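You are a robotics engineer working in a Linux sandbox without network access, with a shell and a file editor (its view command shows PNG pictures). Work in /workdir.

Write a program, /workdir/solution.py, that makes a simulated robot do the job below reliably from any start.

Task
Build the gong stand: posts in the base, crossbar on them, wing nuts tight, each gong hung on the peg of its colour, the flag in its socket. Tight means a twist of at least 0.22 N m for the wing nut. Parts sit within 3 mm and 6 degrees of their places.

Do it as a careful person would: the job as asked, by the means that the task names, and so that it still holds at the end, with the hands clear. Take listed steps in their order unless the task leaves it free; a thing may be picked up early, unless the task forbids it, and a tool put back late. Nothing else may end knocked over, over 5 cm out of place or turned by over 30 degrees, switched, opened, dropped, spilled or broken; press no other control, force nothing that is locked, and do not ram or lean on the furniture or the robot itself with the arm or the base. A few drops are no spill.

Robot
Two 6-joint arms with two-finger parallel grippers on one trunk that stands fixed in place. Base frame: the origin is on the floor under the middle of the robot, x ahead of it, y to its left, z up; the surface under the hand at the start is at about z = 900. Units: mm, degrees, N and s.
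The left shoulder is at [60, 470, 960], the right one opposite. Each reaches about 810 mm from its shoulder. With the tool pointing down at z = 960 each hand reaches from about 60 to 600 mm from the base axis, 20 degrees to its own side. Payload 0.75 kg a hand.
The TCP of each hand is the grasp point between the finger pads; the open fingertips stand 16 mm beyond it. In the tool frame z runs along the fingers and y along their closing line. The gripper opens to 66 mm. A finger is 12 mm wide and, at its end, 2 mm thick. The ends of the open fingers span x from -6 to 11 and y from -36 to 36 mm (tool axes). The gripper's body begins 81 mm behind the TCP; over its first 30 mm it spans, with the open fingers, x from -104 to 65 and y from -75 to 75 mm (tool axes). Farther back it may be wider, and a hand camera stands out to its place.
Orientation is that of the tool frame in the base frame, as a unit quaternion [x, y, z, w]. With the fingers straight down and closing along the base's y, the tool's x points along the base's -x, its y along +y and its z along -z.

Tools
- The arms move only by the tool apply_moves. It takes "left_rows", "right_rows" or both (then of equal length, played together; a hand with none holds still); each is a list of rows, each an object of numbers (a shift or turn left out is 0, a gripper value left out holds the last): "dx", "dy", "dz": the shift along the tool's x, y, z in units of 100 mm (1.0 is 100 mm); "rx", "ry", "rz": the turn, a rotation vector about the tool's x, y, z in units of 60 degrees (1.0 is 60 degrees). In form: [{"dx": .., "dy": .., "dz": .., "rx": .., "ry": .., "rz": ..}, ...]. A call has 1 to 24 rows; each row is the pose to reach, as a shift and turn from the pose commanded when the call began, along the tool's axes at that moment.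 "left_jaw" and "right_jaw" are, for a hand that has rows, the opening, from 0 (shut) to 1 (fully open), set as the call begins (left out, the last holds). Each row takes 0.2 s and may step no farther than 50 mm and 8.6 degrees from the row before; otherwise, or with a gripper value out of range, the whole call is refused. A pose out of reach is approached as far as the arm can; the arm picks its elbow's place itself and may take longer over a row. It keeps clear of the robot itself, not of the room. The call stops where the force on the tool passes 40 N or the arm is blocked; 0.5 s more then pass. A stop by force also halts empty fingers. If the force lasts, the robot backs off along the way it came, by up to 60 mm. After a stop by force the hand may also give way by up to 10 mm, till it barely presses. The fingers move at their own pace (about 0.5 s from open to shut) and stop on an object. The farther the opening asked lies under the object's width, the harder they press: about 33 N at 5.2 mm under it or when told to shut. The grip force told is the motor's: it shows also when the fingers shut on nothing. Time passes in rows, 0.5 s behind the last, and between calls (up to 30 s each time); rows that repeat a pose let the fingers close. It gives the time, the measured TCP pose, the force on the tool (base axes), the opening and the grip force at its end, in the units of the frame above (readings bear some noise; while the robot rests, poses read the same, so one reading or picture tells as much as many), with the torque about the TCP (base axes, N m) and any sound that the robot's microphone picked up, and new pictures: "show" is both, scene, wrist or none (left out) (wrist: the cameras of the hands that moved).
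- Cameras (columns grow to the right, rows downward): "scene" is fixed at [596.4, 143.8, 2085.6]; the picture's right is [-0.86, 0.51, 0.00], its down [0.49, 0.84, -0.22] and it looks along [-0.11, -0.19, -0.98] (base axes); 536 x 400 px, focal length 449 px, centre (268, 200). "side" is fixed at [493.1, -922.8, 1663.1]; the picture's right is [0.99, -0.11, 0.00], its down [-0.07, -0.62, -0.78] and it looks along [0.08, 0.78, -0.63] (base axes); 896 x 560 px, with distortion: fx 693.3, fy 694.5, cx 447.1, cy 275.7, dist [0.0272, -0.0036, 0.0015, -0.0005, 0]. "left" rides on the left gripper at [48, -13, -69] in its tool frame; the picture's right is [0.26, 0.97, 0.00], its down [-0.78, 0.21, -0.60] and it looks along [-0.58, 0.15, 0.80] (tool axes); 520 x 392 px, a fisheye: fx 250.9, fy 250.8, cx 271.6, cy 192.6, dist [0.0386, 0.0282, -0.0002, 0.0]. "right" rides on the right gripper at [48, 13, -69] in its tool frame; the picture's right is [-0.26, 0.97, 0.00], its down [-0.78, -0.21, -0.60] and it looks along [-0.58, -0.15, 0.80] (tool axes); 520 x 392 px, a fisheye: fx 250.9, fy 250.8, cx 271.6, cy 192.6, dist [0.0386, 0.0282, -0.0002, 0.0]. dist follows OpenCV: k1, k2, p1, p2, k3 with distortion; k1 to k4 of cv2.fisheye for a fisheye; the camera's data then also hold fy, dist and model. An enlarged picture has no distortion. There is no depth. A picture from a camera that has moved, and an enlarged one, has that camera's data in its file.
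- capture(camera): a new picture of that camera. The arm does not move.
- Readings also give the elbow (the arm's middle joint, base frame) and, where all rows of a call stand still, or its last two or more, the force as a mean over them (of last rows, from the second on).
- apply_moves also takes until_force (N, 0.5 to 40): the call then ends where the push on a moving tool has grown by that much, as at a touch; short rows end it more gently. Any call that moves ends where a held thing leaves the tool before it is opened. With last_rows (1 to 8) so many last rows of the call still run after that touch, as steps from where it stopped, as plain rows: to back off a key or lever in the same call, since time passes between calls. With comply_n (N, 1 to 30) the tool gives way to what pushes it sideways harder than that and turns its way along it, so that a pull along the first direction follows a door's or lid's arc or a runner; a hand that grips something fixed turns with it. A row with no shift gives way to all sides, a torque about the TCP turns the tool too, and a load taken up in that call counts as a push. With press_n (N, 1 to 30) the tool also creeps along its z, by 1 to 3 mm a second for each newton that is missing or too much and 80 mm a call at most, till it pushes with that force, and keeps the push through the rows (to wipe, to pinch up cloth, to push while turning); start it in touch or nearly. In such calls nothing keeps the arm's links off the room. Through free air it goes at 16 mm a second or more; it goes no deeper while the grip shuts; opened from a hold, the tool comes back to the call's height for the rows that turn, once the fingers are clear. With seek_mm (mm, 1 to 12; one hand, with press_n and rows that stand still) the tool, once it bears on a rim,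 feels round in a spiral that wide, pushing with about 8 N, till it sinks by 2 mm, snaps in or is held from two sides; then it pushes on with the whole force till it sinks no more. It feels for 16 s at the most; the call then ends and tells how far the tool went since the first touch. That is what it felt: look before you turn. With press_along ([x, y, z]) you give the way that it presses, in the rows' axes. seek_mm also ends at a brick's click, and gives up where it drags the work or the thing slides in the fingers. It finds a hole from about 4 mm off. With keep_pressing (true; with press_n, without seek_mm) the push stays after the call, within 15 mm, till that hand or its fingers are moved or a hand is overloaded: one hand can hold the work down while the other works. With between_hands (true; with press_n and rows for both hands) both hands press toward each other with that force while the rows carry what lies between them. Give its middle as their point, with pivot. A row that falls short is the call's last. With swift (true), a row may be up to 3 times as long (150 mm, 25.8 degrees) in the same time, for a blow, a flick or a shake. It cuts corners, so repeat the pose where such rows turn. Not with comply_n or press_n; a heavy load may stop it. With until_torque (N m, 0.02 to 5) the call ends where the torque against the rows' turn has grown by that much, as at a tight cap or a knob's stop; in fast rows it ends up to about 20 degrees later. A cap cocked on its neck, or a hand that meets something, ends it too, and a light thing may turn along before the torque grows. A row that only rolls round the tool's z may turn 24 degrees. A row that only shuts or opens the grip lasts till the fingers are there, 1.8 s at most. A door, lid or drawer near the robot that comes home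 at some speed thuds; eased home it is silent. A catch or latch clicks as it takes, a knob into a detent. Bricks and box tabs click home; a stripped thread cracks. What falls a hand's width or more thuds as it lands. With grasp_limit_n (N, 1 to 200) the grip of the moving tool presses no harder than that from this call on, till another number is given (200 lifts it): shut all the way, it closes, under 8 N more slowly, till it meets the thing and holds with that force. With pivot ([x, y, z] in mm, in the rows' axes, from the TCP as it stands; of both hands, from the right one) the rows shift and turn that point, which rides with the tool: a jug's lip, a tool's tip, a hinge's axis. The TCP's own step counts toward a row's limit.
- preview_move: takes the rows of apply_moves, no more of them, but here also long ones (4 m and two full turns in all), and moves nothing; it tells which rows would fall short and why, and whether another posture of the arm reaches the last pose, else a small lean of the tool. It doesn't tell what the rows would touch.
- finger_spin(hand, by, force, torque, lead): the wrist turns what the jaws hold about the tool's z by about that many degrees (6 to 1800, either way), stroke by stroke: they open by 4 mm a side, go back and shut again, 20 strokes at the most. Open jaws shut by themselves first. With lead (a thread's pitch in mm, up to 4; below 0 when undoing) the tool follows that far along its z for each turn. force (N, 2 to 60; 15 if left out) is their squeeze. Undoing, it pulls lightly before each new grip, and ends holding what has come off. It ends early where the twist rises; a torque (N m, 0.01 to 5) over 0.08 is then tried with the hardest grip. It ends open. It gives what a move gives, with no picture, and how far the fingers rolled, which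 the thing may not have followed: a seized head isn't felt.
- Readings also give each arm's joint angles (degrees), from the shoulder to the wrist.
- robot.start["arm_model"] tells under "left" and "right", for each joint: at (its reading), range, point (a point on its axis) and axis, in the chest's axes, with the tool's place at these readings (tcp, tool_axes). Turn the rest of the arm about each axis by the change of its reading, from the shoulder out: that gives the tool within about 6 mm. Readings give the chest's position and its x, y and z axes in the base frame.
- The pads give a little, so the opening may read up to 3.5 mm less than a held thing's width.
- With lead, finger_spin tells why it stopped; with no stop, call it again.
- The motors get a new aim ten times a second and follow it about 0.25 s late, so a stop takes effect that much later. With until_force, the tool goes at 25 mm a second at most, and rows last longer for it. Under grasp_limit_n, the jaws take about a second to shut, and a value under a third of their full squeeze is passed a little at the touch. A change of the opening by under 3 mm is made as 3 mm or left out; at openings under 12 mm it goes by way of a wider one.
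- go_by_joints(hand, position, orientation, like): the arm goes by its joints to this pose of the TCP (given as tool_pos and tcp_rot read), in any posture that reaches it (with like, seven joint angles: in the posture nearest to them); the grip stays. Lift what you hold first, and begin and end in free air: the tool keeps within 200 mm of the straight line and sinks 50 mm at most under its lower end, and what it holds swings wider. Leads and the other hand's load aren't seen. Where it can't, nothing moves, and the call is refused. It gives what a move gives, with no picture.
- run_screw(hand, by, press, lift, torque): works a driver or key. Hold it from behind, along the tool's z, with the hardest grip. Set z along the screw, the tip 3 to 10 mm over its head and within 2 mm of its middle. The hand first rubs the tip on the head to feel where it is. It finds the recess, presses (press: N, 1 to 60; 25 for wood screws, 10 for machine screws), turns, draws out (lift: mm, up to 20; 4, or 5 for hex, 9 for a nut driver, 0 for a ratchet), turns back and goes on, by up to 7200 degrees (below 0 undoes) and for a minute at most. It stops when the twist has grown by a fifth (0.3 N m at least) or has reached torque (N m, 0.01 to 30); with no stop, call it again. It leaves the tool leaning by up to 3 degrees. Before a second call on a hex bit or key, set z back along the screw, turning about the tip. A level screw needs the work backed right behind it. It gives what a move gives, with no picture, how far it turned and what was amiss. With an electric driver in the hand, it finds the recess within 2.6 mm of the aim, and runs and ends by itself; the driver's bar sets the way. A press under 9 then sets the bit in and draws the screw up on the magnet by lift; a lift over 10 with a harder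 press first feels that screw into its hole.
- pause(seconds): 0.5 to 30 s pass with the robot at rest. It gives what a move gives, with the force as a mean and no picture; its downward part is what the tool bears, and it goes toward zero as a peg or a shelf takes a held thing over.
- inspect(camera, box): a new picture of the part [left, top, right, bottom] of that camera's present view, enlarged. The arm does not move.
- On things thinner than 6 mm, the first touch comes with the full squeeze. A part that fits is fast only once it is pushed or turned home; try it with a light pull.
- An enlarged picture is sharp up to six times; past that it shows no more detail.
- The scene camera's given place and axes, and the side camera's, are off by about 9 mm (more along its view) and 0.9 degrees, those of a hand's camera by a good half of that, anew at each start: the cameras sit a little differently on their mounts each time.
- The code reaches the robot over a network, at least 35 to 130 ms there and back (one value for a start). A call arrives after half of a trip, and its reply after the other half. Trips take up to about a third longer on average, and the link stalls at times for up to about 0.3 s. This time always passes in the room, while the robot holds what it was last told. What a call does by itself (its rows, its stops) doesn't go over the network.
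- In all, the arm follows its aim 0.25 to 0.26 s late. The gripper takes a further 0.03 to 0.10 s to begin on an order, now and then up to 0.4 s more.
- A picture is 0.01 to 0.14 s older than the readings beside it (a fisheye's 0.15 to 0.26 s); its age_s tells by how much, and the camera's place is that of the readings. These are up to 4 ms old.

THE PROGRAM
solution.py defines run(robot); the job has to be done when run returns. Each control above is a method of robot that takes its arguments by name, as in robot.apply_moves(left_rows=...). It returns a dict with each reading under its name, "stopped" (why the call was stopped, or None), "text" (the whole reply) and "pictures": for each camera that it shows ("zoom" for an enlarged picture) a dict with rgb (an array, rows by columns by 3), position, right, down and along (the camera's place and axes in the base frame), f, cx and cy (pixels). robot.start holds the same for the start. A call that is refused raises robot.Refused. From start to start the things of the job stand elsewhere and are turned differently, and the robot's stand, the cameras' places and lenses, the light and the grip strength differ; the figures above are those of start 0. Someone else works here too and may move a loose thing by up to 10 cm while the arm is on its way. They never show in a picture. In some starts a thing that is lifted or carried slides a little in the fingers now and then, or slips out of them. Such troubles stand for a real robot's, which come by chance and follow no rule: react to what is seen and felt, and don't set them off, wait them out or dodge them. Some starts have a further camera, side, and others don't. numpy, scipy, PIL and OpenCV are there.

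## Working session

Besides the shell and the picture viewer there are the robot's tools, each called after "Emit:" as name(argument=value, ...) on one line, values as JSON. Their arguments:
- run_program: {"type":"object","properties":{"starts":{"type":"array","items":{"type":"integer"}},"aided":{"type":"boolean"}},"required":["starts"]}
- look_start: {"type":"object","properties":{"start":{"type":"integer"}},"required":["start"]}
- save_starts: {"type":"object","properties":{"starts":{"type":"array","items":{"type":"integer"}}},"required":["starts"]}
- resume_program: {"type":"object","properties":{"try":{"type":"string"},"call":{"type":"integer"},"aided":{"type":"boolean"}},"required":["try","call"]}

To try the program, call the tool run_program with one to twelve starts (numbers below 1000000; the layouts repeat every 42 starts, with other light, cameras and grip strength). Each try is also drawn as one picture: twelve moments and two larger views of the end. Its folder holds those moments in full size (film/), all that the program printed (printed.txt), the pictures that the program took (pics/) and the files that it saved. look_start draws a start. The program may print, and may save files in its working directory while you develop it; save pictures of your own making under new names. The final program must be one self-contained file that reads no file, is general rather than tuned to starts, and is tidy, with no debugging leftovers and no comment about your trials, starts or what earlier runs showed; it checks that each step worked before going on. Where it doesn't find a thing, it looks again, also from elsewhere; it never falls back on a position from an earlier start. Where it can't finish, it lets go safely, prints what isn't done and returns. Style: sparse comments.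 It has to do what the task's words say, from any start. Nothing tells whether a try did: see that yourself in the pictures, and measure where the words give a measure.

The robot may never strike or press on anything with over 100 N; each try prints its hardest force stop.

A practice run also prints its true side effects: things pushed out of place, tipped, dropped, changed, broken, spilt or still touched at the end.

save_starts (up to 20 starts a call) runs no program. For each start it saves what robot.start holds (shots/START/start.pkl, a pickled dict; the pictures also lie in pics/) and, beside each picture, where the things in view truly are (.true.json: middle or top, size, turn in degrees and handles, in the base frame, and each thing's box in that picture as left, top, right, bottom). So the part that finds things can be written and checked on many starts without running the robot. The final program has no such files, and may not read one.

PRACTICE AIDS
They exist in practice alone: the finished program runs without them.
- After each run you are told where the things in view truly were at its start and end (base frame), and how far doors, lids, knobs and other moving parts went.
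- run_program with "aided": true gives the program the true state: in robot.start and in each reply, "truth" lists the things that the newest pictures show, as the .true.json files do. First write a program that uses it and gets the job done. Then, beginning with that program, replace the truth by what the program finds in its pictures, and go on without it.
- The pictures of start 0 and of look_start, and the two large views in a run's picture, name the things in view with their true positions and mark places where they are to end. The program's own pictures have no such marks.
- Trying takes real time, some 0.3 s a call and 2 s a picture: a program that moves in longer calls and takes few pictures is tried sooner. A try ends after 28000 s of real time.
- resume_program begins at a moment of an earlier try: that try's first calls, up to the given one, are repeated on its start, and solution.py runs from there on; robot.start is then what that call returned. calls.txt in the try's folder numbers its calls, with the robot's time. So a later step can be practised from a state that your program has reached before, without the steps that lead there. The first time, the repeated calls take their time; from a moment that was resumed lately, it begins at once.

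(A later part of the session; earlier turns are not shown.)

Emit:
run_program(starts=[136,137,138,139,140,141,142,143])

```text
start 136: the program ran to its end; ended at 1667 s after 994 calls; force stops 0; side effects: none; picture: runs/045_start136/film.png
truly, at the start (base frame, mm): gong stand base middle [390.0, -102.0, 917.0], turned -87.0 degrees; square post middle [378.0, -315.0, 974.0], turned -91.0 degrees; square post middle [377.0, -365.0, 974.0], turned -91.0 degrees; white gong middle [342.0, 191.0, 942.0], turned -92.0 degrees; yellow gong middle [416.0, 131.0, 940.0], turned -92.0 degrees; orange gong middle [419.0, 247.0, 938.0], turned -92.0 degrees; red gong middle [343.0, 249.0, 936.0], turned -92.0 degrees; green gong middle [418.0, 189.0, 935.0], turned -92.0 degrees; blue gong middle [340.0, 133.0, 933.0], turned -92.0 degrees; crossbar middle [273.0, -101.0, 914.0], turned -87.0 degrees; wind flag middle [376.0, -431.0, 942.0], turned -91.0 degrees; wing nut middle [314.0, -421.0, 908.0], turned 101.0 degrees; wing nut middle [323.0, -310.0, 908.0], turned -101.0 degrees; slotted gong holder middle [380.0, 190.0, 908.0], turned -92.0 degrees; post holder middle [377.0, -365.0, 912.0], turned -91.0 degrees; wax tin lid middle [525.0, -220.0, 919.0], turned -90.0 degrees
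truly, at the end (base frame, mm): gong stand base middle [390.0, -102.0, 917.0], turned -87.0 degrees; square post middle [382.0, 33.0, 977.0], turned -89.0 degrees; square post middle [397.0, -237.0, 977.0], turned 0.0 degrees; white gong middle [359.0, -1.0, 1003.0], turned -86.0 degrees; yellow gong middle [361.0, -48.0, 1005.0], turned -87.0 degrees; orange gong middle [363.0, -91.0, 1007.0], turned -87.0 degrees; red gong middle [367.0, -131.0, 1009.0], turned 93.0 degrees; green gong middle [368.0, -169.0, 1011.0], turned 92.0 degrees; blue gong middle [370.0, -206.0, 1012.0], turned 92.0 degrees; crossbar middle [377.0, -102.0, 1034.0], turned -87.0 degrees; wind flag middle [390.0, -119.0, 1071.0], turned -87.0 degrees; wing nut middle [397.0, -237.0, 1045.0], turned 144.0 degrees; wing nut middle [382.0, 33.0, 1045.0], turned 74.0 degrees; post holder middle [376.0, -365.0, 912.0], turned -91.0 degrees; empty rifle magazine middle [525.0, 585.0, 927.0], turned -78.0 degrees; hex key middle [525.0, 480.0, 902.0], turned -70.0 degrees
The gong stand is built.
troubles [('Trouble the crossbar sticks push_home<lay_ba', 1), ('Lost the blue gong is not where it was thoug', 2)] sim 1666.7
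calls 994 real 2146

start 137: the program ran to its end; ended at 1559 s after 897 calls; force stops 0; side effects: none; picture: runs/045_start137/film.png
truly, at the start (base frame, mm): gong stand base middle [473.0, 51.0, 917.0], turned -87.0 degrees; square post middle [456.0, -145.0, 974.0], turned -84.0 degrees; square post middle [461.0, -195.0, 974.0], turned -84.0 degrees; white gong middle [383.0, 319.0, 942.0], turned -63.0 degrees; yellow gong middle [477.0, 302.0, 940.0], turned -63.0 degrees; orange gong middle [425.0, 405.0, 938.0], turned -63.0 degrees; red gong middle [357.0, 371.0, 936.0], turned -63.0 degrees; green gong middle [451.0, 354.0, 935.0], turned -63.0 degrees; blue gong middle [410.0, 268.0, 933.0], turned -63.0 degrees; crossbar middle [352.0, 60.0, 914.0], turned -90.0 degrees; wind flag middle [468.0, -261.0, 942.0], turned -84.0 degrees; wing nut middle [473.0, -330.0, 908.0], turned -22.0 degrees; wing nut middle [390.0, -179.0, 908.0], turned 3.0 degrees; slotted gong holder middle [417.0, 337.0, 908.0], turned -63.0 degrees; post holder middle [461.0, -195.0, 912.0], turned -84.0 degrees; steel parts tray middle [600.0, 480.0, 909.0], turned -94.0 degrees
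truly, at the end (base frame, mm): gong stand base middle [461.0, 48.0, 917.0], turned -92.0 degrees; square post middle [465.0, 183.0, 977.0], turned -1.0 degrees; square post middle [457.0, -87.0, 977.0], turned 176.0 degrees; white gong middle [438.0, 151.0, 1003.0], turned -92.0 degrees; yellow gong middle [437.0, 104.0, 1005.0], turned 89.0 degrees; orange gong middle [436.0, 61.0, 1007.0], turned -92.0 degrees; red gong middle [434.0, 21.0, 1009.0], turned -92.0 degrees; green gong middle [432.0, -17.0, 1011.0], turned -91.0 degrees; blue gong middle [432.0, -54.0, 1012.0], turned -92.0 degrees; crossbar middle [447.0, 49.0, 1034.0], turned -92.0 degrees; wind flag middle [459.0, 33.0, 1071.0], turned -92.0 degrees; wing nut middle [456.0, -87.0, 1045.0], turned 72.0 degrees; wing nut middle [464.0, 183.0, 1045.0], turned 97.0 degrees; slotted gong holder middle [417.0, 337.0, 908.0], turned -63.0 degrees; hex key middle [575.0, 630.0, 902.0], turned -70.0 degrees; empty rifle magazine middle [575.0, 735.0, 927.0], turned -78.0 degrees
truly, parts that move: top store unit drawer slides from 0 (shut) to 475 (open) mm: 0 at the start, 0 to 0 on the way, 0 at the end
The gong stand is built.
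troubles [] sim 1558.7
calls 897 real 2007

start 138: the program ran to its end; ended at 1584 s after 908 calls; force stops 0; side effects: none; picture: runs/045_start138/film.png
truly, at the start (base frame, mm): gong stand base middle [443.0, 14.0, 917.0], turned -89.0 degrees; square post middle [379.0, -250.0, 974.0], turned -96.0 degrees; square post middle [374.0, -300.0, 974.0], turned -96.0 degrees; white gong middle [374.0, 294.0, 942.0], turned -98.0 degrees; yellow gong middle [441.0, 226.0, 940.0], turned -98.0 degrees; orange gong middle [457.0, 341.0, 938.0], turned -98.0 degrees; red gong middle [382.0, 352.0, 936.0], turned -98.0 degrees; green gong middle [449.0, 283.0, 935.0], turned -98.0 degrees; blue gong middle [365.0, 237.0, 933.0], turned -98.0 degrees; crossbar middle [337.0, 19.0, 914.0], turned -85.0 degrees; wind flag middle [367.0, -366.0, 942.0], turned -96.0 degrees; wing nut middle [288.0, -226.0, 908.0], turned -85.0 degrees; wing nut middle [513.0, -188.0, 908.0], turned 15.0 degrees; slotted gong holder middle [411.0, 289.0, 908.0], turned -98.0 degrees; post holder middle [374.0, -300.0, 912.0], turned -96.0 degrees; wax tin lid middle [575.0, -120.0, 919.0], turned -90.0 degrees
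truly, at the end (base frame, mm): gong stand base middle [442.0, 14.0, 917.0], turned -89.0 degrees; square post middle [440.0, 148.0, 977.0], turned -2.0 degrees; square post middle [445.0, -121.0, 977.0], turned -92.0 degrees; white gong middle [415.0, 116.0, 1003.0], turned -89.0 degrees; yellow gong middle [418.0, 69.0, 1005.0], turned -89.0 degrees; orange gong middle [418.0, 26.0, 1007.0], turned -89.0 degrees; red gong middle [417.0, -14.0, 1009.0], turned -89.0 degrees; green gong middle [419.0, -52.0, 1011.0], turned -89.0 degrees; blue gong middle [420.0, -89.0, 1012.0], turned -90.0 degrees; crossbar middle [430.0, 14.0, 1034.0], turned -89.0 degrees; wind flag middle [442.0, 0.0, 1071.0], turned -89.0 degrees; wing nut middle [445.0, -121.0, 1045.0], turned 167.0 degrees; wing nut middle [440.0, 148.0, 1045.0], turned 102.0 degrees; post holder middle [374.0, -301.0, 912.0], turned -96.0 degrees; hex key middle [575.0, 580.0, 902.0], turned -70.0 degrees; slotted gong holder middle [410.0, 290.0, 908.0], turned -98.0 degrees
truly, parts that move: kitchen scale tare button slides from 0 (shut) to 2 (open) mm: -0 at the start, -0 to -0 on the way, -0 at the end; top store unit drawer slides from 0 (shut) to 475 (open) mm: 0 at the start, 0 to 0 on the way, 0 at the end
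The gong stand is built.
troubles [('Slipped the wing nut slipped from the right ', 1)] sim 1583.8
calls 908 real 2007

start 139: the program ran to its end; ended at 1569 s after 908 calls; force stops 0; side effects: none; picture: runs/045_start139/film.png
truly, at the start (base frame, mm): gong stand base middle [454.0, -89.0, 917.0], turned -90.0 degrees; square post middle [388.0, -352.0, 974.0], turned -87.0 degrees; square post middle [391.0, -402.0, 974.0], turned -87.0 degrees; white gong middle [381.0, 174.0, 942.0], turned -84.0 degrees; yellow gong middle [463.0, 125.0, 940.0], turned -84.0 degrees; orange gong middle [450.0, 240.0, 938.0], turned -84.0 degrees; red gong middle [375.0, 232.0, 936.0], turned -84.0 degrees; green gong middle [457.0, 182.0, 935.0], turned -84.0 degrees; blue gong middle [387.0, 117.0, 933.0], turned -84.0 degrees; crossbar middle [348.0, -86.0, 914.0], turned -96.0 degrees; wind flag middle [395.0, -468.0, 942.0], turned -87.0 degrees; wing nut middle [301.0, -288.0, 908.0], turned -111.0 degrees; wing nut middle [464.0, -303.0, 908.0], turned -116.0 degrees; slotted gong holder middle [419.0, 178.0, 908.0], turned -84.0 degrees; wax tin lid middle [575.0, -220.0, 919.0], turned -90.0 degrees; post holder middle [391.0, -402.0, 912.0], turned -87.0 degrees
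truly, at the end (base frame, mm): gong stand base middle [432.0, -88.0, 917.0], turned -82.0 degrees; square post middle [413.0, 45.0, 977.0], turned 95.0 degrees; square post middle [451.0, -222.0, 977.0], turned -85.0 degrees; white gong middle [392.0, 10.0, 1003.0], turned -82.0 degrees; yellow gong middle [400.0, -37.0, 1005.0], turned -82.0 degrees; orange gong middle [405.0, -79.0, 1007.0], turned -82.0 degrees; red gong middle [410.0, -119.0, 1009.0], turned 98.0 degrees; green gong middle [417.0, -157.0, 1011.0], turned 98.0 degrees; blue gong middle [422.0, -193.0, 1012.0], turned -82.0 degrees; crossbar middle [419.0, -90.0, 1034.0], turned -82.0 degrees; wind flag middle [433.0, -103.0, 1071.0], turned -82.0 degrees; wing nut middle [413.0, 45.0, 1045.0], turned 78.0 degrees; wing nut middle [451.0, -222.0, 1045.0], turned 169.0 degrees; post holder middle [391.0, -402.0, 912.0], turned -87.0 degrees; empty rifle magazine middle [575.0, 585.0, 927.0], turned -78.0 degrees; hex key middle [575.0, 480.0, 902.0], turned -70.0 degrees
The gong stand is built.
troubles [] sim 1568.6
calls 908 real 2002

start 140: the program ran to its end; ended at 1791 s after 1062 calls; force stops 0; side effects: none; picture: runs/045_start140/film.png
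truly, at the start (base frame, mm): gong stand base middle [563.0, 12.0, 917.0], turned -90.0 degrees; square post middle [530.0, -212.0, 974.0], turned -80.0 degrees; square post middle [539.0, -262.0, 974.0], turned -80.0 degrees; white gong middle [470.0, 316.0, 942.0], turned -98.0 degrees; yellow gong middle [538.0, 249.0, 940.0], turned -98.0 degrees; orange gong middle [553.0, 364.0, 938.0], turned -98.0 degrees; red gong middle [478.0, 374.0, 936.0], turned -98.0 degrees; green gong middle [545.0, 306.0, 935.0], turned -98.0 degrees; blue gong middle [462.0, 259.0, 933.0], turned -98.0 degrees; crossbar middle [448.0, 30.0, 914.0], turned 77.0 degrees; wind flag middle [550.0, -327.0, 942.0], turned -80.0 degrees; wing nut middle [625.0, -390.0, 908.0], turned 161.0 degrees; wing nut middle [430.0, -355.0, 908.0], turned -162.0 degrees; post holder middle [539.0, -262.0, 912.0], turned -80.0 degrees; empty rifle magazine middle [675.0, 685.0, 927.0], turned -78.0 degrees; felt wax dauber middle [665.0, -195.0, 927.0], turned -90.0 degrees
truly, at the end (base frame, mm): gong stand base middle [493.0, 4.0, 917.0], turned -93.0 degrees; square post middle [500.0, 139.0, 977.0], turned 85.0 degrees; square post middle [487.0, -132.0, 977.0], turned 175.0 degrees; white gong middle [473.0, 107.0, 1003.0], turned -93.0 degrees; yellow gong middle [471.0, 60.0, 1005.0], turned -92.0 degrees; orange gong middle [469.0, 17.0, 1007.0], turned -92.0 degrees; red gong middle [467.0, -23.0, 1009.0], turned -92.0 degrees; green gong middle [465.0, -61.0, 1011.0], turned 87.0 degrees; blue gong middle [464.0, -98.0, 1012.0], turned -93.0 degrees; crossbar middle [480.0, 4.0, 1034.0], turned -93.0 degrees; wind flag middle [492.0, -12.0, 1071.0], turned -93.0 degrees; wing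 nut middle [487.0, -132.0, 1045.0], turned 89.0 degrees; wing nut middle [500.0, 139.0, 1045.0], turned 48.0 degrees; slotted gong holder middle [507.0, 312.0, 908.0], turned -97.0 degrees; hex key middle [675.0, 580.0, 902.0], turned -70.0 degrees; post holder middle [538.0, -263.0, 912.0], turned -81.0 degrees
truly, parts that move: top store unit drawer slides from 0 (shut) to 475 (open) mm: 0 at the start, 0 to 0 on the way, 0 at the end
The gong stand is built.
troubles [] sim 1791.3
calls 1062 real 2184

start 141: the program ran to its end; ended at 1629 s after 898 calls; force stops 0; side effects: none; picture: runs/045_start141/film.png
truly, at the start (base frame, mm): gong stand base middle [454.0, -10.0, 917.0], turned -92.0 degrees; square post middle [435.0, -242.0, 974.0], turned -95.0 degrees; square post middle [431.0, -292.0, 974.0], turned -95.0 degrees; white gong middle [387.0, 340.0, 942.0], turned -109.0 degrees; yellow gong middle [440.0, 260.0, 940.0], turned -109.0 degrees; orange gong middle [478.0, 370.0, 938.0], turned -109.0 degrees; red gong middle [407.0, 395.0, 936.0], turned -109.0 degrees; green gong middle [459.0, 315.0, 935.0], turned -109.0 degrees; blue gong middle [368.0, 286.0, 933.0], turned -109.0 degrees; crossbar middle [352.0, 10.0, 914.0], turned -90.0 degrees; wind flag middle [425.0, -358.0, 942.0], turned -95.0 degrees; wing nut middle [302.0, -38.0, 908.0], turned 90.0 degrees; wing nut middle [328.0, -187.0, 908.0], turned -75.0 degrees; slotted gong holder middle [423.0, 328.0, 908.0], turned -109.0 degrees; post holder middle [431.0, -292.0, 912.0], turned -95.0 degrees; wax tin lid middle [575.0, -120.0, 919.0], turned -90.0 degrees
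truly, at the end (base frame, mm): gong stand base middle [453.0, -10.0, 917.0], turned -92.0 degrees; square post middle [459.0, 125.0, 977.0], turned -5.0 degrees; square post middle [448.0, -145.0, 977.0], turned -95.0 degrees; white gong middle [434.0, 93.0, 1003.0], turned -92.0 degrees; yellow gong middle [431.0, 46.0, 1005.0], turned -92.0 degrees; orange gong middle [430.0, 3.0, 1007.0], turned -92.0 degrees; red gong middle [428.0, -37.0, 1009.0], turned -92.0 degrees; green gong middle [428.0, -75.0, 1011.0], turned 87.0 degrees; blue gong middle [425.0, -112.0, 1012.0], turned 87.0 degrees; crossbar middle [441.0, -9.0, 1034.0], turned -92.0 degrees; wind flag middle [453.0, -25.0, 1071.0], turned -93.0 degrees; wing nut middle [458.0, 125.0, 1045.0], turned 66.0 degrees; wing nut middle [448.0, -145.0, 1045.0], turned 152.0 degrees; slotted gong holder middle [423.0, 327.0, 908.0], turned -110.0 degrees; hex key middle [575.0, 580.0, 902.0], turned -70.0 degrees; post holder middle [430.0, -291.0, 912.0], turned -95.0 degrees
truly, parts that move: top store unit drawer slides from 0 (shut) to 475 (open) mm: 0 at the start, 0 to 0 on the way, 0 at the end
The gong stand is built.
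troubles [] sim 1629.2
calls 898 real 2042

start 142: the program ran to its end; ended at 1788 s after 1007 calls; force stops 0; side effects: none; picture: runs/045_start142/film.png
truly, at the start (base frame, mm): gong stand base middle [527.0, 22.0, 917.0], turned -92.0 degrees; square post middle [539.0, -247.0, 974.0], turned -83.0 degrees; square post middle [545.0, -297.0, 974.0], turned -83.0 degrees; white gong middle [431.0, 332.0, 942.0], turned -91.0 degrees; yellow gong middle [506.0, 273.0, 940.0], turned -91.0 degrees; orange gong middle [508.0, 389.0, 938.0], turned -91.0 degrees; red gong middle [432.0, 390.0, 936.0], turned -91.0 degrees; green gong middle [507.0, 331.0, 935.0], turned -91.0 degrees; blue gong middle [430.0, 274.0, 933.0], turned -91.0 degrees; crossbar middle [417.0, 33.0, 914.0], turned -94.0 degrees; wind flag middle [552.0, -363.0, 942.0], turned -83.0 degrees; wing nut middle [357.0, -161.0, 908.0], turned 84.0 degrees; wing nut middle [459.0, -197.0, 908.0], turned -56.0 degrees; slotted gong holder middle [469.0, 331.0, 908.0], turned -91.0 degrees; wax tin lid middle [625.0, -120.0, 919.0], turned -90.0 degrees; paste wax tin middle [625.0, -120.0, 910.0], turned -90.0 degrees
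truly, at the end (base frame, mm): gong stand base middle [500.0, 21.0, 917.0], turned -96.0 degrees; square post middle [515.0, 156.0, 977.0], turned -8.0 degrees; square post middle [485.0, -113.0, 977.0], turned -98.0 degrees; white gong middle [485.0, 126.0, 1003.0], turned -96.0 degrees; yellow gong middle [480.0, 79.0, 1005.0], turned -96.0 degrees; orange gong middle [476.0, 37.0, 1007.0], turned -96.0 degrees; red gong middle [472.0, -3.0, 1009.0], turned -96.0 degrees; green gong middle [468.0, -41.0, 1011.0], turned -96.0 degrees; blue gong middle [463.0, -78.0, 1012.0], turned -96.0 degrees; crossbar middle [486.0, 23.0, 1034.0], turned -96.0 degrees; wind flag middle [512.0, 28.0, 1072.0], turned 24.0 degrees; wing nut middle [514.0, 156.0, 1045.0], turned 110.0 degrees; wing nut middle [485.0, -113.0, 1045.0], turned 63.0 degrees; slotted gong holder middle [469.0, 332.0, 908.0], turned -91.0 degrees; hex key middle [625.0, 580.0, 902.0], turned -70.0 degrees; empty rifle magazine middle [625.0, 685.0, 927.0], turned -78.0 degrees
truly, parts that move: kitchen scale tare button slides from 0 (shut) to 2 (open) mm: -0 at the start, -0 to -0 on the way, -0 at the end
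The gong stand is built.
troubles [] sim 1787.8
calls 1007 real 2170

start 143: the program ran to its end; ended at 2030 s after 1141 calls; force stops 0; side effects: none; picture: runs/045_start143/film.png
truly, at the start (base frame, mm): gong stand base middle [530.0, -99.0, 917.0], turned -89.0 degrees; square post middle [524.0, -315.0, 974.0], turned -79.0 degrees; square post middle [533.0, -364.0, 974.0], turned -79.0 degrees; white gong middle [435.0, 207.0, 942.0], turned -105.0 degrees; yellow gong middle [494.0, 131.0, 940.0], turned -105.0 degrees; orange gong middle [523.0, 244.0, 938.0], turned -105.0 degrees; red gong middle [450.0, 263.0, 936.0], turned -105.0 degrees; green gong middle [509.0, 188.0, 935.0], turned -105.0 degrees; blue gong middle [420.0, 151.0, 933.0], turned -105.0 degrees; crossbar middle [424.0, -134.0, 914.0], turned -88.0 degrees; wind flag middle [546.0, -429.0, 942.0], turned -79.0 degrees; wing nut middle [348.0, -148.0, 908.0], turned 111.0 degrees; wing nut middle [406.0, -408.0, 908.0], turned -29.0 degrees; empty rifle magazine middle [625.0, 585.0, 927.0], turned -78.0 degrees; hex key middle [625.0, 480.0, 902.0], turned -70.0 degrees
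truly, at the end (base frame, mm): gong stand base middle [472.0, -79.0, 917.0], turned -69.0 degrees; square post middle [424.0, 48.0, 977.0], turned -72.0 degrees; square post middle [519.0, -205.0, 977.0], turned 18.0 degrees; white gong middle [412.0, 8.0, 1003.0], turned -69.0 degrees; yellow gong middle [428.0, -35.0, 1005.0], turned 110.0 degrees; orange gong middle [444.0, -76.0, 1007.0], turned -69.0 degrees; red gong middle [457.0, -113.0, 1009.0], turned 111.0 degrees; green gong middle [472.0, -148.0, 1011.0], turned 110.0 degrees; blue gong middle [485.0, -183.0, 1012.0], turned 110.0 degrees; crossbar middle [459.0, -83.0, 1034.0], turned -69.0 degrees; wind flag middle [477.0, -92.0, 1071.0], turned -69.0 degrees; wing nut middle [424.0, 48.0, 1045.0], turned 105.0 degrees; wing nut middle [519.0, -205.0, 1045.0], turned 153.0 degrees; post holder middle [532.0, -363.0, 912.0], turned -79.0 degrees; empty rifle magazine middle [625.0, 585.0, 927.0], turned -78.0 degrees; hex key middle [625.0, 480.0, 902.0], turned -70.0 degrees
truly, parts that move: top store unit drawer slides from 0 (shut) to 475 (open) mm: 0 at the start, 0 to 0 on the way, 0 at the end
The gong stand is built.
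troubles [('Lost the blue gong is not where it was thoug', 4), ('Slipped the white gong slipped from the left', 1), ('Slipped the yellow gong slipped from the lef', 1)] sim 2029.5
calls 1141 real 2418
```

```bash
cd /workdir; for s in 143 136; do echo == $s; n=$(grep -n "TROUBLE Lost the blue" runs/045_start$s/log.txt | head -1 | cut -d: -f1); m=$(grep -n "TROUBLE Lost the blue" runs/045_start$s/log.txt | tail -1 | cut -d: -f1); sed -n "$((n-8)),$((m+12))p" runs/045_start$s/log.txt | grep -v -E "fit (scene|left|right) (crossbar|gong_holder|base)|seat hover" | cut -c1-170 | head -75; done
```

```text
== 143
[639 1086/1437] STOP apply_moves stopped in row 3 (right hand): the held thing left the tool; the commanded pose is now the measured one
[648 1097/1456] pull_tight 12 0.46 17.8 [-1.2  -0.6  -1.9  -0.32  0.51  0.46]
[651 1100/1459]   fit right post q 0.85 sup 19 [-0.7 -0.6  0.3  0.3 -0.5 -0.2] sd [1.6 1.6 1.3 1.2 1.1 1.2]
[652 1100/1460]   fit right wing_nut q 0.74 sup 58 [-0.4 -0.1  0.2  1.9 -1.8 -6.3] sd [ 1.1  1.2  1.2  1.8  1.8 14.7]
[652 1100/1460] CHECKPOINT 7 call 652 rss 409
[652 1100/1460] STEP 7 the blue gong on its peg
[652 1100/1461] plan 0.6s blue gong ('left', 3.0, array([ 0. ,  0.5, -0.9]), array([ 0., -9., 57.])) ('right', 4.5, array([ 0., -1., -0.]), array([ 0., 11., 16.]))
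[655 1108/1466] TROUBLE Lost the blue gong is not where it was thought to be reach_for<pick<bring<fetch<hang_gong<attempt 
[655 1108/1466] STEP 7 the blue gong on its peg
[662 1130/1482]   fit left blue_gong q 0.82 sup 79 [-0.5 -0.4 -1.3  0.4  0.1  0.6] sd [1.7 1.5 1.3 1.1 1.6 1.3]
[662 1130/1482] second_look 3.4s  blue gong True [422. 154. 933.]
[662 1130/1482] is_at 3.9s  blue gong gong holder  True [422. 154. 933.] [474. 201. 908.]
[662 1130/1482] refind 16.2s  blue gong None [422. 154. 933.]
[662 1130/1483] plan 0.6s blue gong ('left', 2.8, array([ 0. ,  0.5, -0.9]), array([ 0., -9., 57.])) ('right', 4.4, array([ 0., -1., -0.]), array([ 0., 11., 16.]))
[666 1140/1490] TROUBLE Lost the blue gong is not where it was thought to be reach_for<pick<bring<fetch<hang_gong<attempt 
[666 1140/1490] STEP 7 the blue gong on its peg
[671 1153/1499]   fit left blue_gong q 0.81 sup 77 [ 0.2 -1.5 -0.8  0.3  0.3  0.8] sd [1.4 1.4 1.3 1.1 1.2 1.3]
[671 1153/1499] second_look 3.0s  blue gong True [422. 154. 933.]
[671 1153/1499] is_at 3.5s  blue gong gong holder  True [422. 154. 933.] [474. 201. 908.]
[671 1153/1499] refind 9.5s  blue gong None [422. 154. 933.]
[671 1153/1500] plan 0.6s blue gong ('left', 3.0, array([ 0. ,  0.5, -0.9]), array([ 0., -9., 57.])) ('right', 4.4, array([ 0., -1., -0.]), array([ 0., 11., 16.]))
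[675 1166/1508] TROUBLE Lost the blue gong is not where it was thought to be reach_for<pick<bring<fetch<hang_gong<attempt 
[675 1166/1508] STEP 8 the white gong on its peg
[680 1180/1517]   fit left blue_gong q 0.82 sup 78 [ 0.5 -1.3 -0.1  0.2  0.2  0.3] sd [1.4 1.4 1.4 1.1 1.1 1.2]
[680 1180/1517] second_look 3.3s  blue gong True [422. 154. 933.]
[680 1180/1517] is_at 3.8s  blue gong gong holder  True [422. 154. 933.] [474. 201. 908.]
[680 1180/1517] refind 9.8s  blue gong None [422. 154. 933.]
[680 1180/1518] plan 0.7s white gong ('left', 5.6, array([ 0. ,  0.9, -0.5]), array([  0., -12.,  52.])) ('left', 11.2, array([ 0. ,  0.9, -0.5]), array([  0., -12.,  52.
[684 1193/1526]   fit left white_gong q 0.67 sup 73 [-0.7 -0.6  1.7 -0.5 -1.2  0.9] sd [2.4 2.2 2.1 3.  3.2 3.1]
[687 1195/1528]   fit left white_gong q 0.73 sup 72 [ 0.4 -0.3  0.1  0.2  0.   0.1] sd [1.1 1.1 1.2 1.1 1.2 1.3]
[691 1200/1533] closed left white gong 19.2 20
[693 1202/1536]   fit left white_gong q 0.84 sup 65 [ 0.8 -0.5  0.1 -0.2  1.8 -0.4] sd [2.2 1.2 2.2 2.4 4.2 2.3]
[693 1202/1537] plan 0.5s white gong ('left', 0.0, array([-0. ,  0.9, -0.5]), array([ -0., -12.,  54.])) ('left', 9.6, array([-0. ,  0.9, -0.5]), array([ -0., -12.,  54.]
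[694 1202/1542] STOP apply_moves stopped in row 3 (left hand): the held thing left the tool; the commanded pose is now the measured one
[694 1206/1542] TROUBLE Slipped the white gong slipped from the left hand review<send<_send2<_send4<play<follow<travel<go<enter<hang_gong<attempt 
[694 1206/1542] STEP 8 the white gong on its peg
[696 1209/1543] shed 1.8s left None
[701 1222/1553]   fit left white_gong q 0.66 sup 94 [ 0.3 -1.6 -0.1  0.3 -0.2  1.6] sd [3.6 3.6 2.8 3.8 3.8 9.9]
[701 1222/1553] second_look 3.0s  white gong True [437. 210. 943.]
[701 1222/1553] is_at 3.6s  white gong gong holder  True [437. 210. 943.] [474. 201. 908.]
[701 1222/1553] refind 9.6s  white gong None [437. 210. 943.]
[701 1222/1554] plan 0.7s white gong ('left', 5.3, array([ 0. ,  0.9, -0.5]), array([  0., -12.,  52.])) ('left', 10.9, array([ 0. ,  0.9, -0.5]), array([  0., -12.,  52.
[705 1236/1563]   fit left white_gong q 0.66 sup 70 [-0.5 -0.7  1.2 -0.3 -0.4 -0.3] sd [2.3 2.9 2.5 3.6 3.2 3.1]
[707 1237/1565]   fit left white_gong q 0.70 sup 69 [ 0.1 -0.2 -0.1 -0.   0.2 -0.4] sd [1.2 1.1 1.3 1.2 1.1 1.2]
[713 1245/1571] closed left white gong 19.2 20
[715 1247/1575]   fit left white_gong q 0.85 sup 69 [-0.2 -0.1 -1.3 -0.6  0.8 -1.8] sd [2.2 1.2 2.3 2.4 4.2 2.3]
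[715 1247/1575] plan 0.6s white gong ('left', 0.0, array([-0. ,  0.9, -0.5]), array([  0., -10.,  53.])) ('left', 10.7, array([-0. ,  0.9, -0.5]), array([  0., -10.,  53.
[719 1261/1590]   fit left white_gong q 0.79 sup 63 [ 0.2  0.   0.3 -0.3 -1.3  0.4] sd [2.1 1.2 2.4 2.  3.6 1.8]
[720 1266/1595] seat watch  [-33.  -11.5  -2.1] [-1.3  3.1 -1. ] doubt 1.4
[721 1266/1596]   fit left white_gong q 0.84 sup 68 [-0.1 -0.1  0.3 -0.4 -0.2  0.2] sd [1.1 1.  1.4 1.3 1.1 1.5]
[722 1266/1597]   fit right white_gong q 0.80 sup 70 [-0.   0.9  0.6 -0.3 -0.1  0.2] sd [1.2 1.3 1.3 1.2 1.1 1.4]
[725 1269/1601]   fit left white_gong q 0.86 sup 70 [ 0.  -0.  -0.1 -0.3 -0.   0.1] sd [1.  1.  1.1 1.2 1.  1.1]
[726 1269/1603]   fit right white_gong q 0.78 sup 78 [ 0.2  0.6  0.6  0.5 -0.  -0.1] sd [1.  1.2 1.1 1.1 1.  1.1]
[736 1279/1614]   fit left white_gong q 0.77 sup 58 [ 0.2  0.  -0.3  0.1  0.2  0.2] sd [1.1 1.  1.1 1.3 1.5 1.2]
[737 1279/1615]   fit right white_gong q 0.72 sup 72 [ 0.1 -0.2 -0.   0.4  0.1 -0.3] sd [1.1 1.3 1.1 1.2 1.1 1.2]
[737 1279/1615] seat touched  [-0.2  0.2  2. ] [-0.6 -0.2 -1.3] doubt 0.3
[742 1285/1622]   fit left white_gong q 0.76 sup 63 [-0.5  0.3  0.3  0.9  0.7  0.8] sd [1.9 1.6 1.3 3.8 3.8 6.2]
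[743 1285/1623]   fit right white_gong q 0.73 sup 107 [ 0.4 -0.6  0.  -0.3 -0.1 -0.9] sd [1.1 1.3 1.2 1.2 1.2 1.8]
[743 1285/1623] seat release  [ 0.4 -0.1 -3. ] [-1.3  5.5 -1.4] doubt 0.3
[743 1285/1623] CHECKPOINT 9 call 743 rss 409
[743 1285/1623] STEP 9 the red gong on its peg
[743 1285/1624] plan 0.7s red gong ('left', 3.1, array([ 0.,  0., -1.]), array([ 0.,  4., 67.])) ('right', 4.1, array([ 0., -1., -0.]), array([ 0., 11., 20.]))
[747 1297/1633]   fit left red_gong q 0.78 sup 73 [-2.3  1.5  0.1  0.1 -0.3 -0.9] sd [2.8 2.6 2.1 3.  3.2 3.2]
[750 1300/1635]   fit left red_gong q 0.77 sup 72 [ 0.  -0.2  0.6  0.2  0.1 -0.9] sd [1.1 1.  1.2 1.1 1.2 1.4]
[752 1303/1639] closed left red gong 18.9 20
[754 1305/1642]   fit left red_gong q 0.78 sup 81 [ 0.3 -0.  -0.7 -0.2  0.1 -0.2] sd [2.8 1.5 2.2 2.4 4.2 2.3]
[754 1305/1643] plan 0.7s red gong ('left', 0.0, array([-0.,  0., -1.]), array([ 0.,  4., 68.])) ('right', 4.1, array([ 0., -1., -0.]), array([ 0., 11., 20.]))
[757 1316/1656]   fit left red_gong q 0.82 sup 86 [ 0.  -0.3 -0.   0.1  0.1  0.1] sd [1.7 2.5 2.1 3.2 1.6 2.5]
[761 1326/1666]   fit right red_gong q 0.85 sup 96 [ 0.2 -0.3  0.4  0.2 -0.  -0.2] sd [2.2 2.4 2.2 2.1 2.2 2.1]
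[763 1327/1668]   fit right red_gong q 0.86 sup 97 [-0.3  0.4 -0.5  0.1  0.   0.1] sd [1.1 1.2 1.1 1.1 1.4 1.2]
[765 1331/1672] closed right red gong 28.9 30
[768 1334/1676]   fit right red_gong q 0.77 sup 81 [-0.2 -0.3  0.2  0.1  0.1  0. ] sd [1.7 2.3 2.  3.7 2.3 3.1]
[768 1334/1676] pass_to 33.4s right  red gong None [ 471.   29. 1084.]
[768 1334/1676] plan 0.5s red gong ('right', 0.0, array([ 0., -1., -0.]), array([-0., 10., 20.])) ('right', 2.9, array([ 0., -1., -0.]), array([-0., 10., 20.]))
[773 1350/1693]   fit right red_gong q 0.83 sup 88 [-0.2 -0.1 -0.1 -0.   0.6  0.6] sd [2.3 1.3 2.1 1.8 3.7 2.1]
== 136
[601 1002/1418] STOP apply_moves stopped in row 3 (right hand): the torque grew by the amount asked; the commanded pose is now the measured one
[603 1004/1422] STOP apply_moves stopped in row 2 (right hand): the held thing left the tool; the commanded pose is now the measured one
[608 1011/1432] pull_tight 0 0.47 16.5 [ 0.1   1.7  -0.2  -0.15  0.21  0.47]
[612 1013/1435]   fit right wing_nut q 0.75 sup 59 [-0.1 -0.3  0.1  1.7 -0.7 -0.2] sd [ 1.4  1.4  1.3  1.8  1.8 14.7]
[612 1013/1435] CHECKPOINT 7 call 612 rss 394
[612 1013/1435] STEP 7 the blue gong on its peg
[612 1013/1436] plan 0.6s blue gong ('left', 2.8, array([ 0. ,  0.3, -1. ]), array([ 0., -7., 59.])) ('right', 4.7, array([ 0., -1., -0.]), array([ 0., 11., 16.]))
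[615 1020/1441] TROUBLE Lost the blue gong is not where it was thought to be reach_for<pick<bring<fetch<hang_gong<attempt 
[615 1020/1441] STEP 7 the blue gong on its peg
[622 1041/1456]   fit left blue_gong q 0.74 sup 61 [ 0.3 -1.1 -0.3  0.4  0.1  0.6] sd [1.6 1.5 1.3 1.1 1.6 1.3]
[622 1041/1456] second_look 3.9s  blue gong True [341. 131. 934.]
[622 1041/1456] is_at 4.5s  blue gong gong holder  True [341. 131. 934.] [380. 189. 908.]
[622 1041/1456] refind 15.4s  blue gong None [341. 131. 934.]
[622 1041/1457] plan 0.6s blue gong ('left', 2.6, array([ 0. ,  0.3, -1. ]), array([ 0., -7., 59.])) ('right', 5.1, array([ 0., -1., -0.]), array([ 0., 11., 16.]))
[626 1051/1464] TROUBLE Lost the blue gong is not where it was thought to be reach_for<pick<bring<fetch<hang_gong<attempt 
[626 1051/1464] STEP 7 the blue gong on its peg
[631 1065/1475]   fit left blue_gong q 0.77 sup 74 [ 0.6 -0.6 -0.8  0.1 -0.1  0.5] sd [1.4 1.4 1.2 1.1 1.2 1.3]
[631 1065/1475] second_look 3.7s  blue gong True [341. 132. 934.]
[631 1065/1475] is_at 4.3s  blue gong gong holder  True [341. 132. 934.] [380. 189. 908.]
[631 1065/1475] refind 10.7s  blue gong None [341. 132. 934.]
[631 1065/1475] plan 0.6s blue gong ('left', 2.8, array([ 0. ,  0.5, -0.9]), array([ 0., -9., 57.])) ('right', 5.1, array([ 0., -1., -0.]), array([ 0., 11., 16.]))
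[635 1075/1482]   fit left blue_gong q 0.81 sup 56 [ 0.8  0.2  0.1  0.  -0.1 -0.5] sd [2.1 2.2 2.1 3.  3.1 3.1]
[637 1076/1484]   fit left blue_gong q 0.81 sup 53 [ 0.4  0.  -0.6 -0.3 -0.1 -0.3] sd [1.  1.  1.2 1.1 1.1 1.2]
[641 1082/1489] closed left blue gong 18.8 20
[643 1084/1492] plan 0.4s blue gong ('left', 0.0, array([-0. ,  0.5, -0.9]), array([-0., -9., 57.])) ('right', 5.1, array([ 0., -1., -0.]), array([ 0., 11., 16.]))
[651 1110/1519]   fit right blue_gong q 0.84 sup 71 [ 0.9  0.  -0.2 -0.7  0.8  0.3] sd [3.6 3.4 3.3 4.2 4.6 3.5]
```

```bash
cd /workdir; grep -n "def reach_for" -A60 src/s60_handle.py
```

```text
251:def reach_for(hold, thing):
252-    arm, grip = hold.arm, hold.grip
253-    arm.set_jaw(grip.width + hold.play)
254-    go(arm, arm.nearest(backed(thing.W @ grip.T, 40), hold.q))
255-    if not any(arm.world.look(arm.name, [thing], slacks=[(2, 3)])):
256-        raise Lost(thing)
257-    close_on(arm, thing, grip)
258-
259-
260-def take_over(arm, thing):
261-    """From now on the thing rides in this hand, centred between its pads."""
262-    pinch = arm.W @ pose((4.5, 0, 10))
263-    thing.attach(arm.tool)
264-    thing.loosen((.4, 1, .4, 2, 1.5, 2), pinch)
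265-    rest = arm.W @ inv(arm.grip.T)
266-    arm.world.beliefs.tell(Marker(thing, inv(rest) @ pinch), arm.tool, pinch, (9, .3, 9, 2.5, 30, 2.5))
267-    arm.held, thing.mounted = thing, False
268-
269-
270-def pick(hold, thing, lift):
271-    arm, support = hold.arm, thing.parent
272-    reach_for(hold, thing)
273-    take_over(arm, thing)
274-    arm.line(shifted(arm.W, lift), 6, touching=True)
275-    if support:
276-        support.loosen((1, 1, 0, 0, 0, .7))
277-    check_held(arm)
278-
279-
280-def check_held(arm):
281-    """Measures anew how the thing sits in the fingers, as it may have slid."""
282-    world, thing = arm.world, arm.held
283-    for slide in (1.5, 4, 8):
284-        thing.loosen(slide * np.array([1, .05, 1, .3, 2, .3]), arm.W @ pose((4.5, 0, 10)))
285-        if world.look(arm.name, [thing], slacks=[(1, 1)])[0] is not False:
286-            return
287-    if not world.look("scene", [thing])[0]:
288-        raise Slipped(arm)
289-
290-
291-def let_go(arm, clear=45):
292-    thing, arm.held = arm.held, None
293-    if thing.parent is arm.tool:
294-        thing.attach(None)
295-    arm.set_jaw(arm.width + 10)
296-    with contextlib.suppress(NoWay):
297-        arm.line(backed(arm.W, clear))
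298-
299-
300-def put_down(hold):
301-    arm = hold.arm
302-    thing, world = arm.held, arm.world
303-    go(arm, arm.nearest(shifted(hold.W, 30 * Z) @ inv(thing.W) @ arm.W, hold.q))
304-    check_held(arm)
305-    W = hold.W @ inv(thing.W) @ arm.W
306-    arm.line(W, 6)
307-    arm.settle(W, 1.2, tries=3)
308-    let_go(arm)
309-    thing.loosen((2, 2, 2, 4, 4, 4), pose(thing.centre))
310-    world.lay(thing)
311-    if not world.look(arm.name, [thing])[0]:
```

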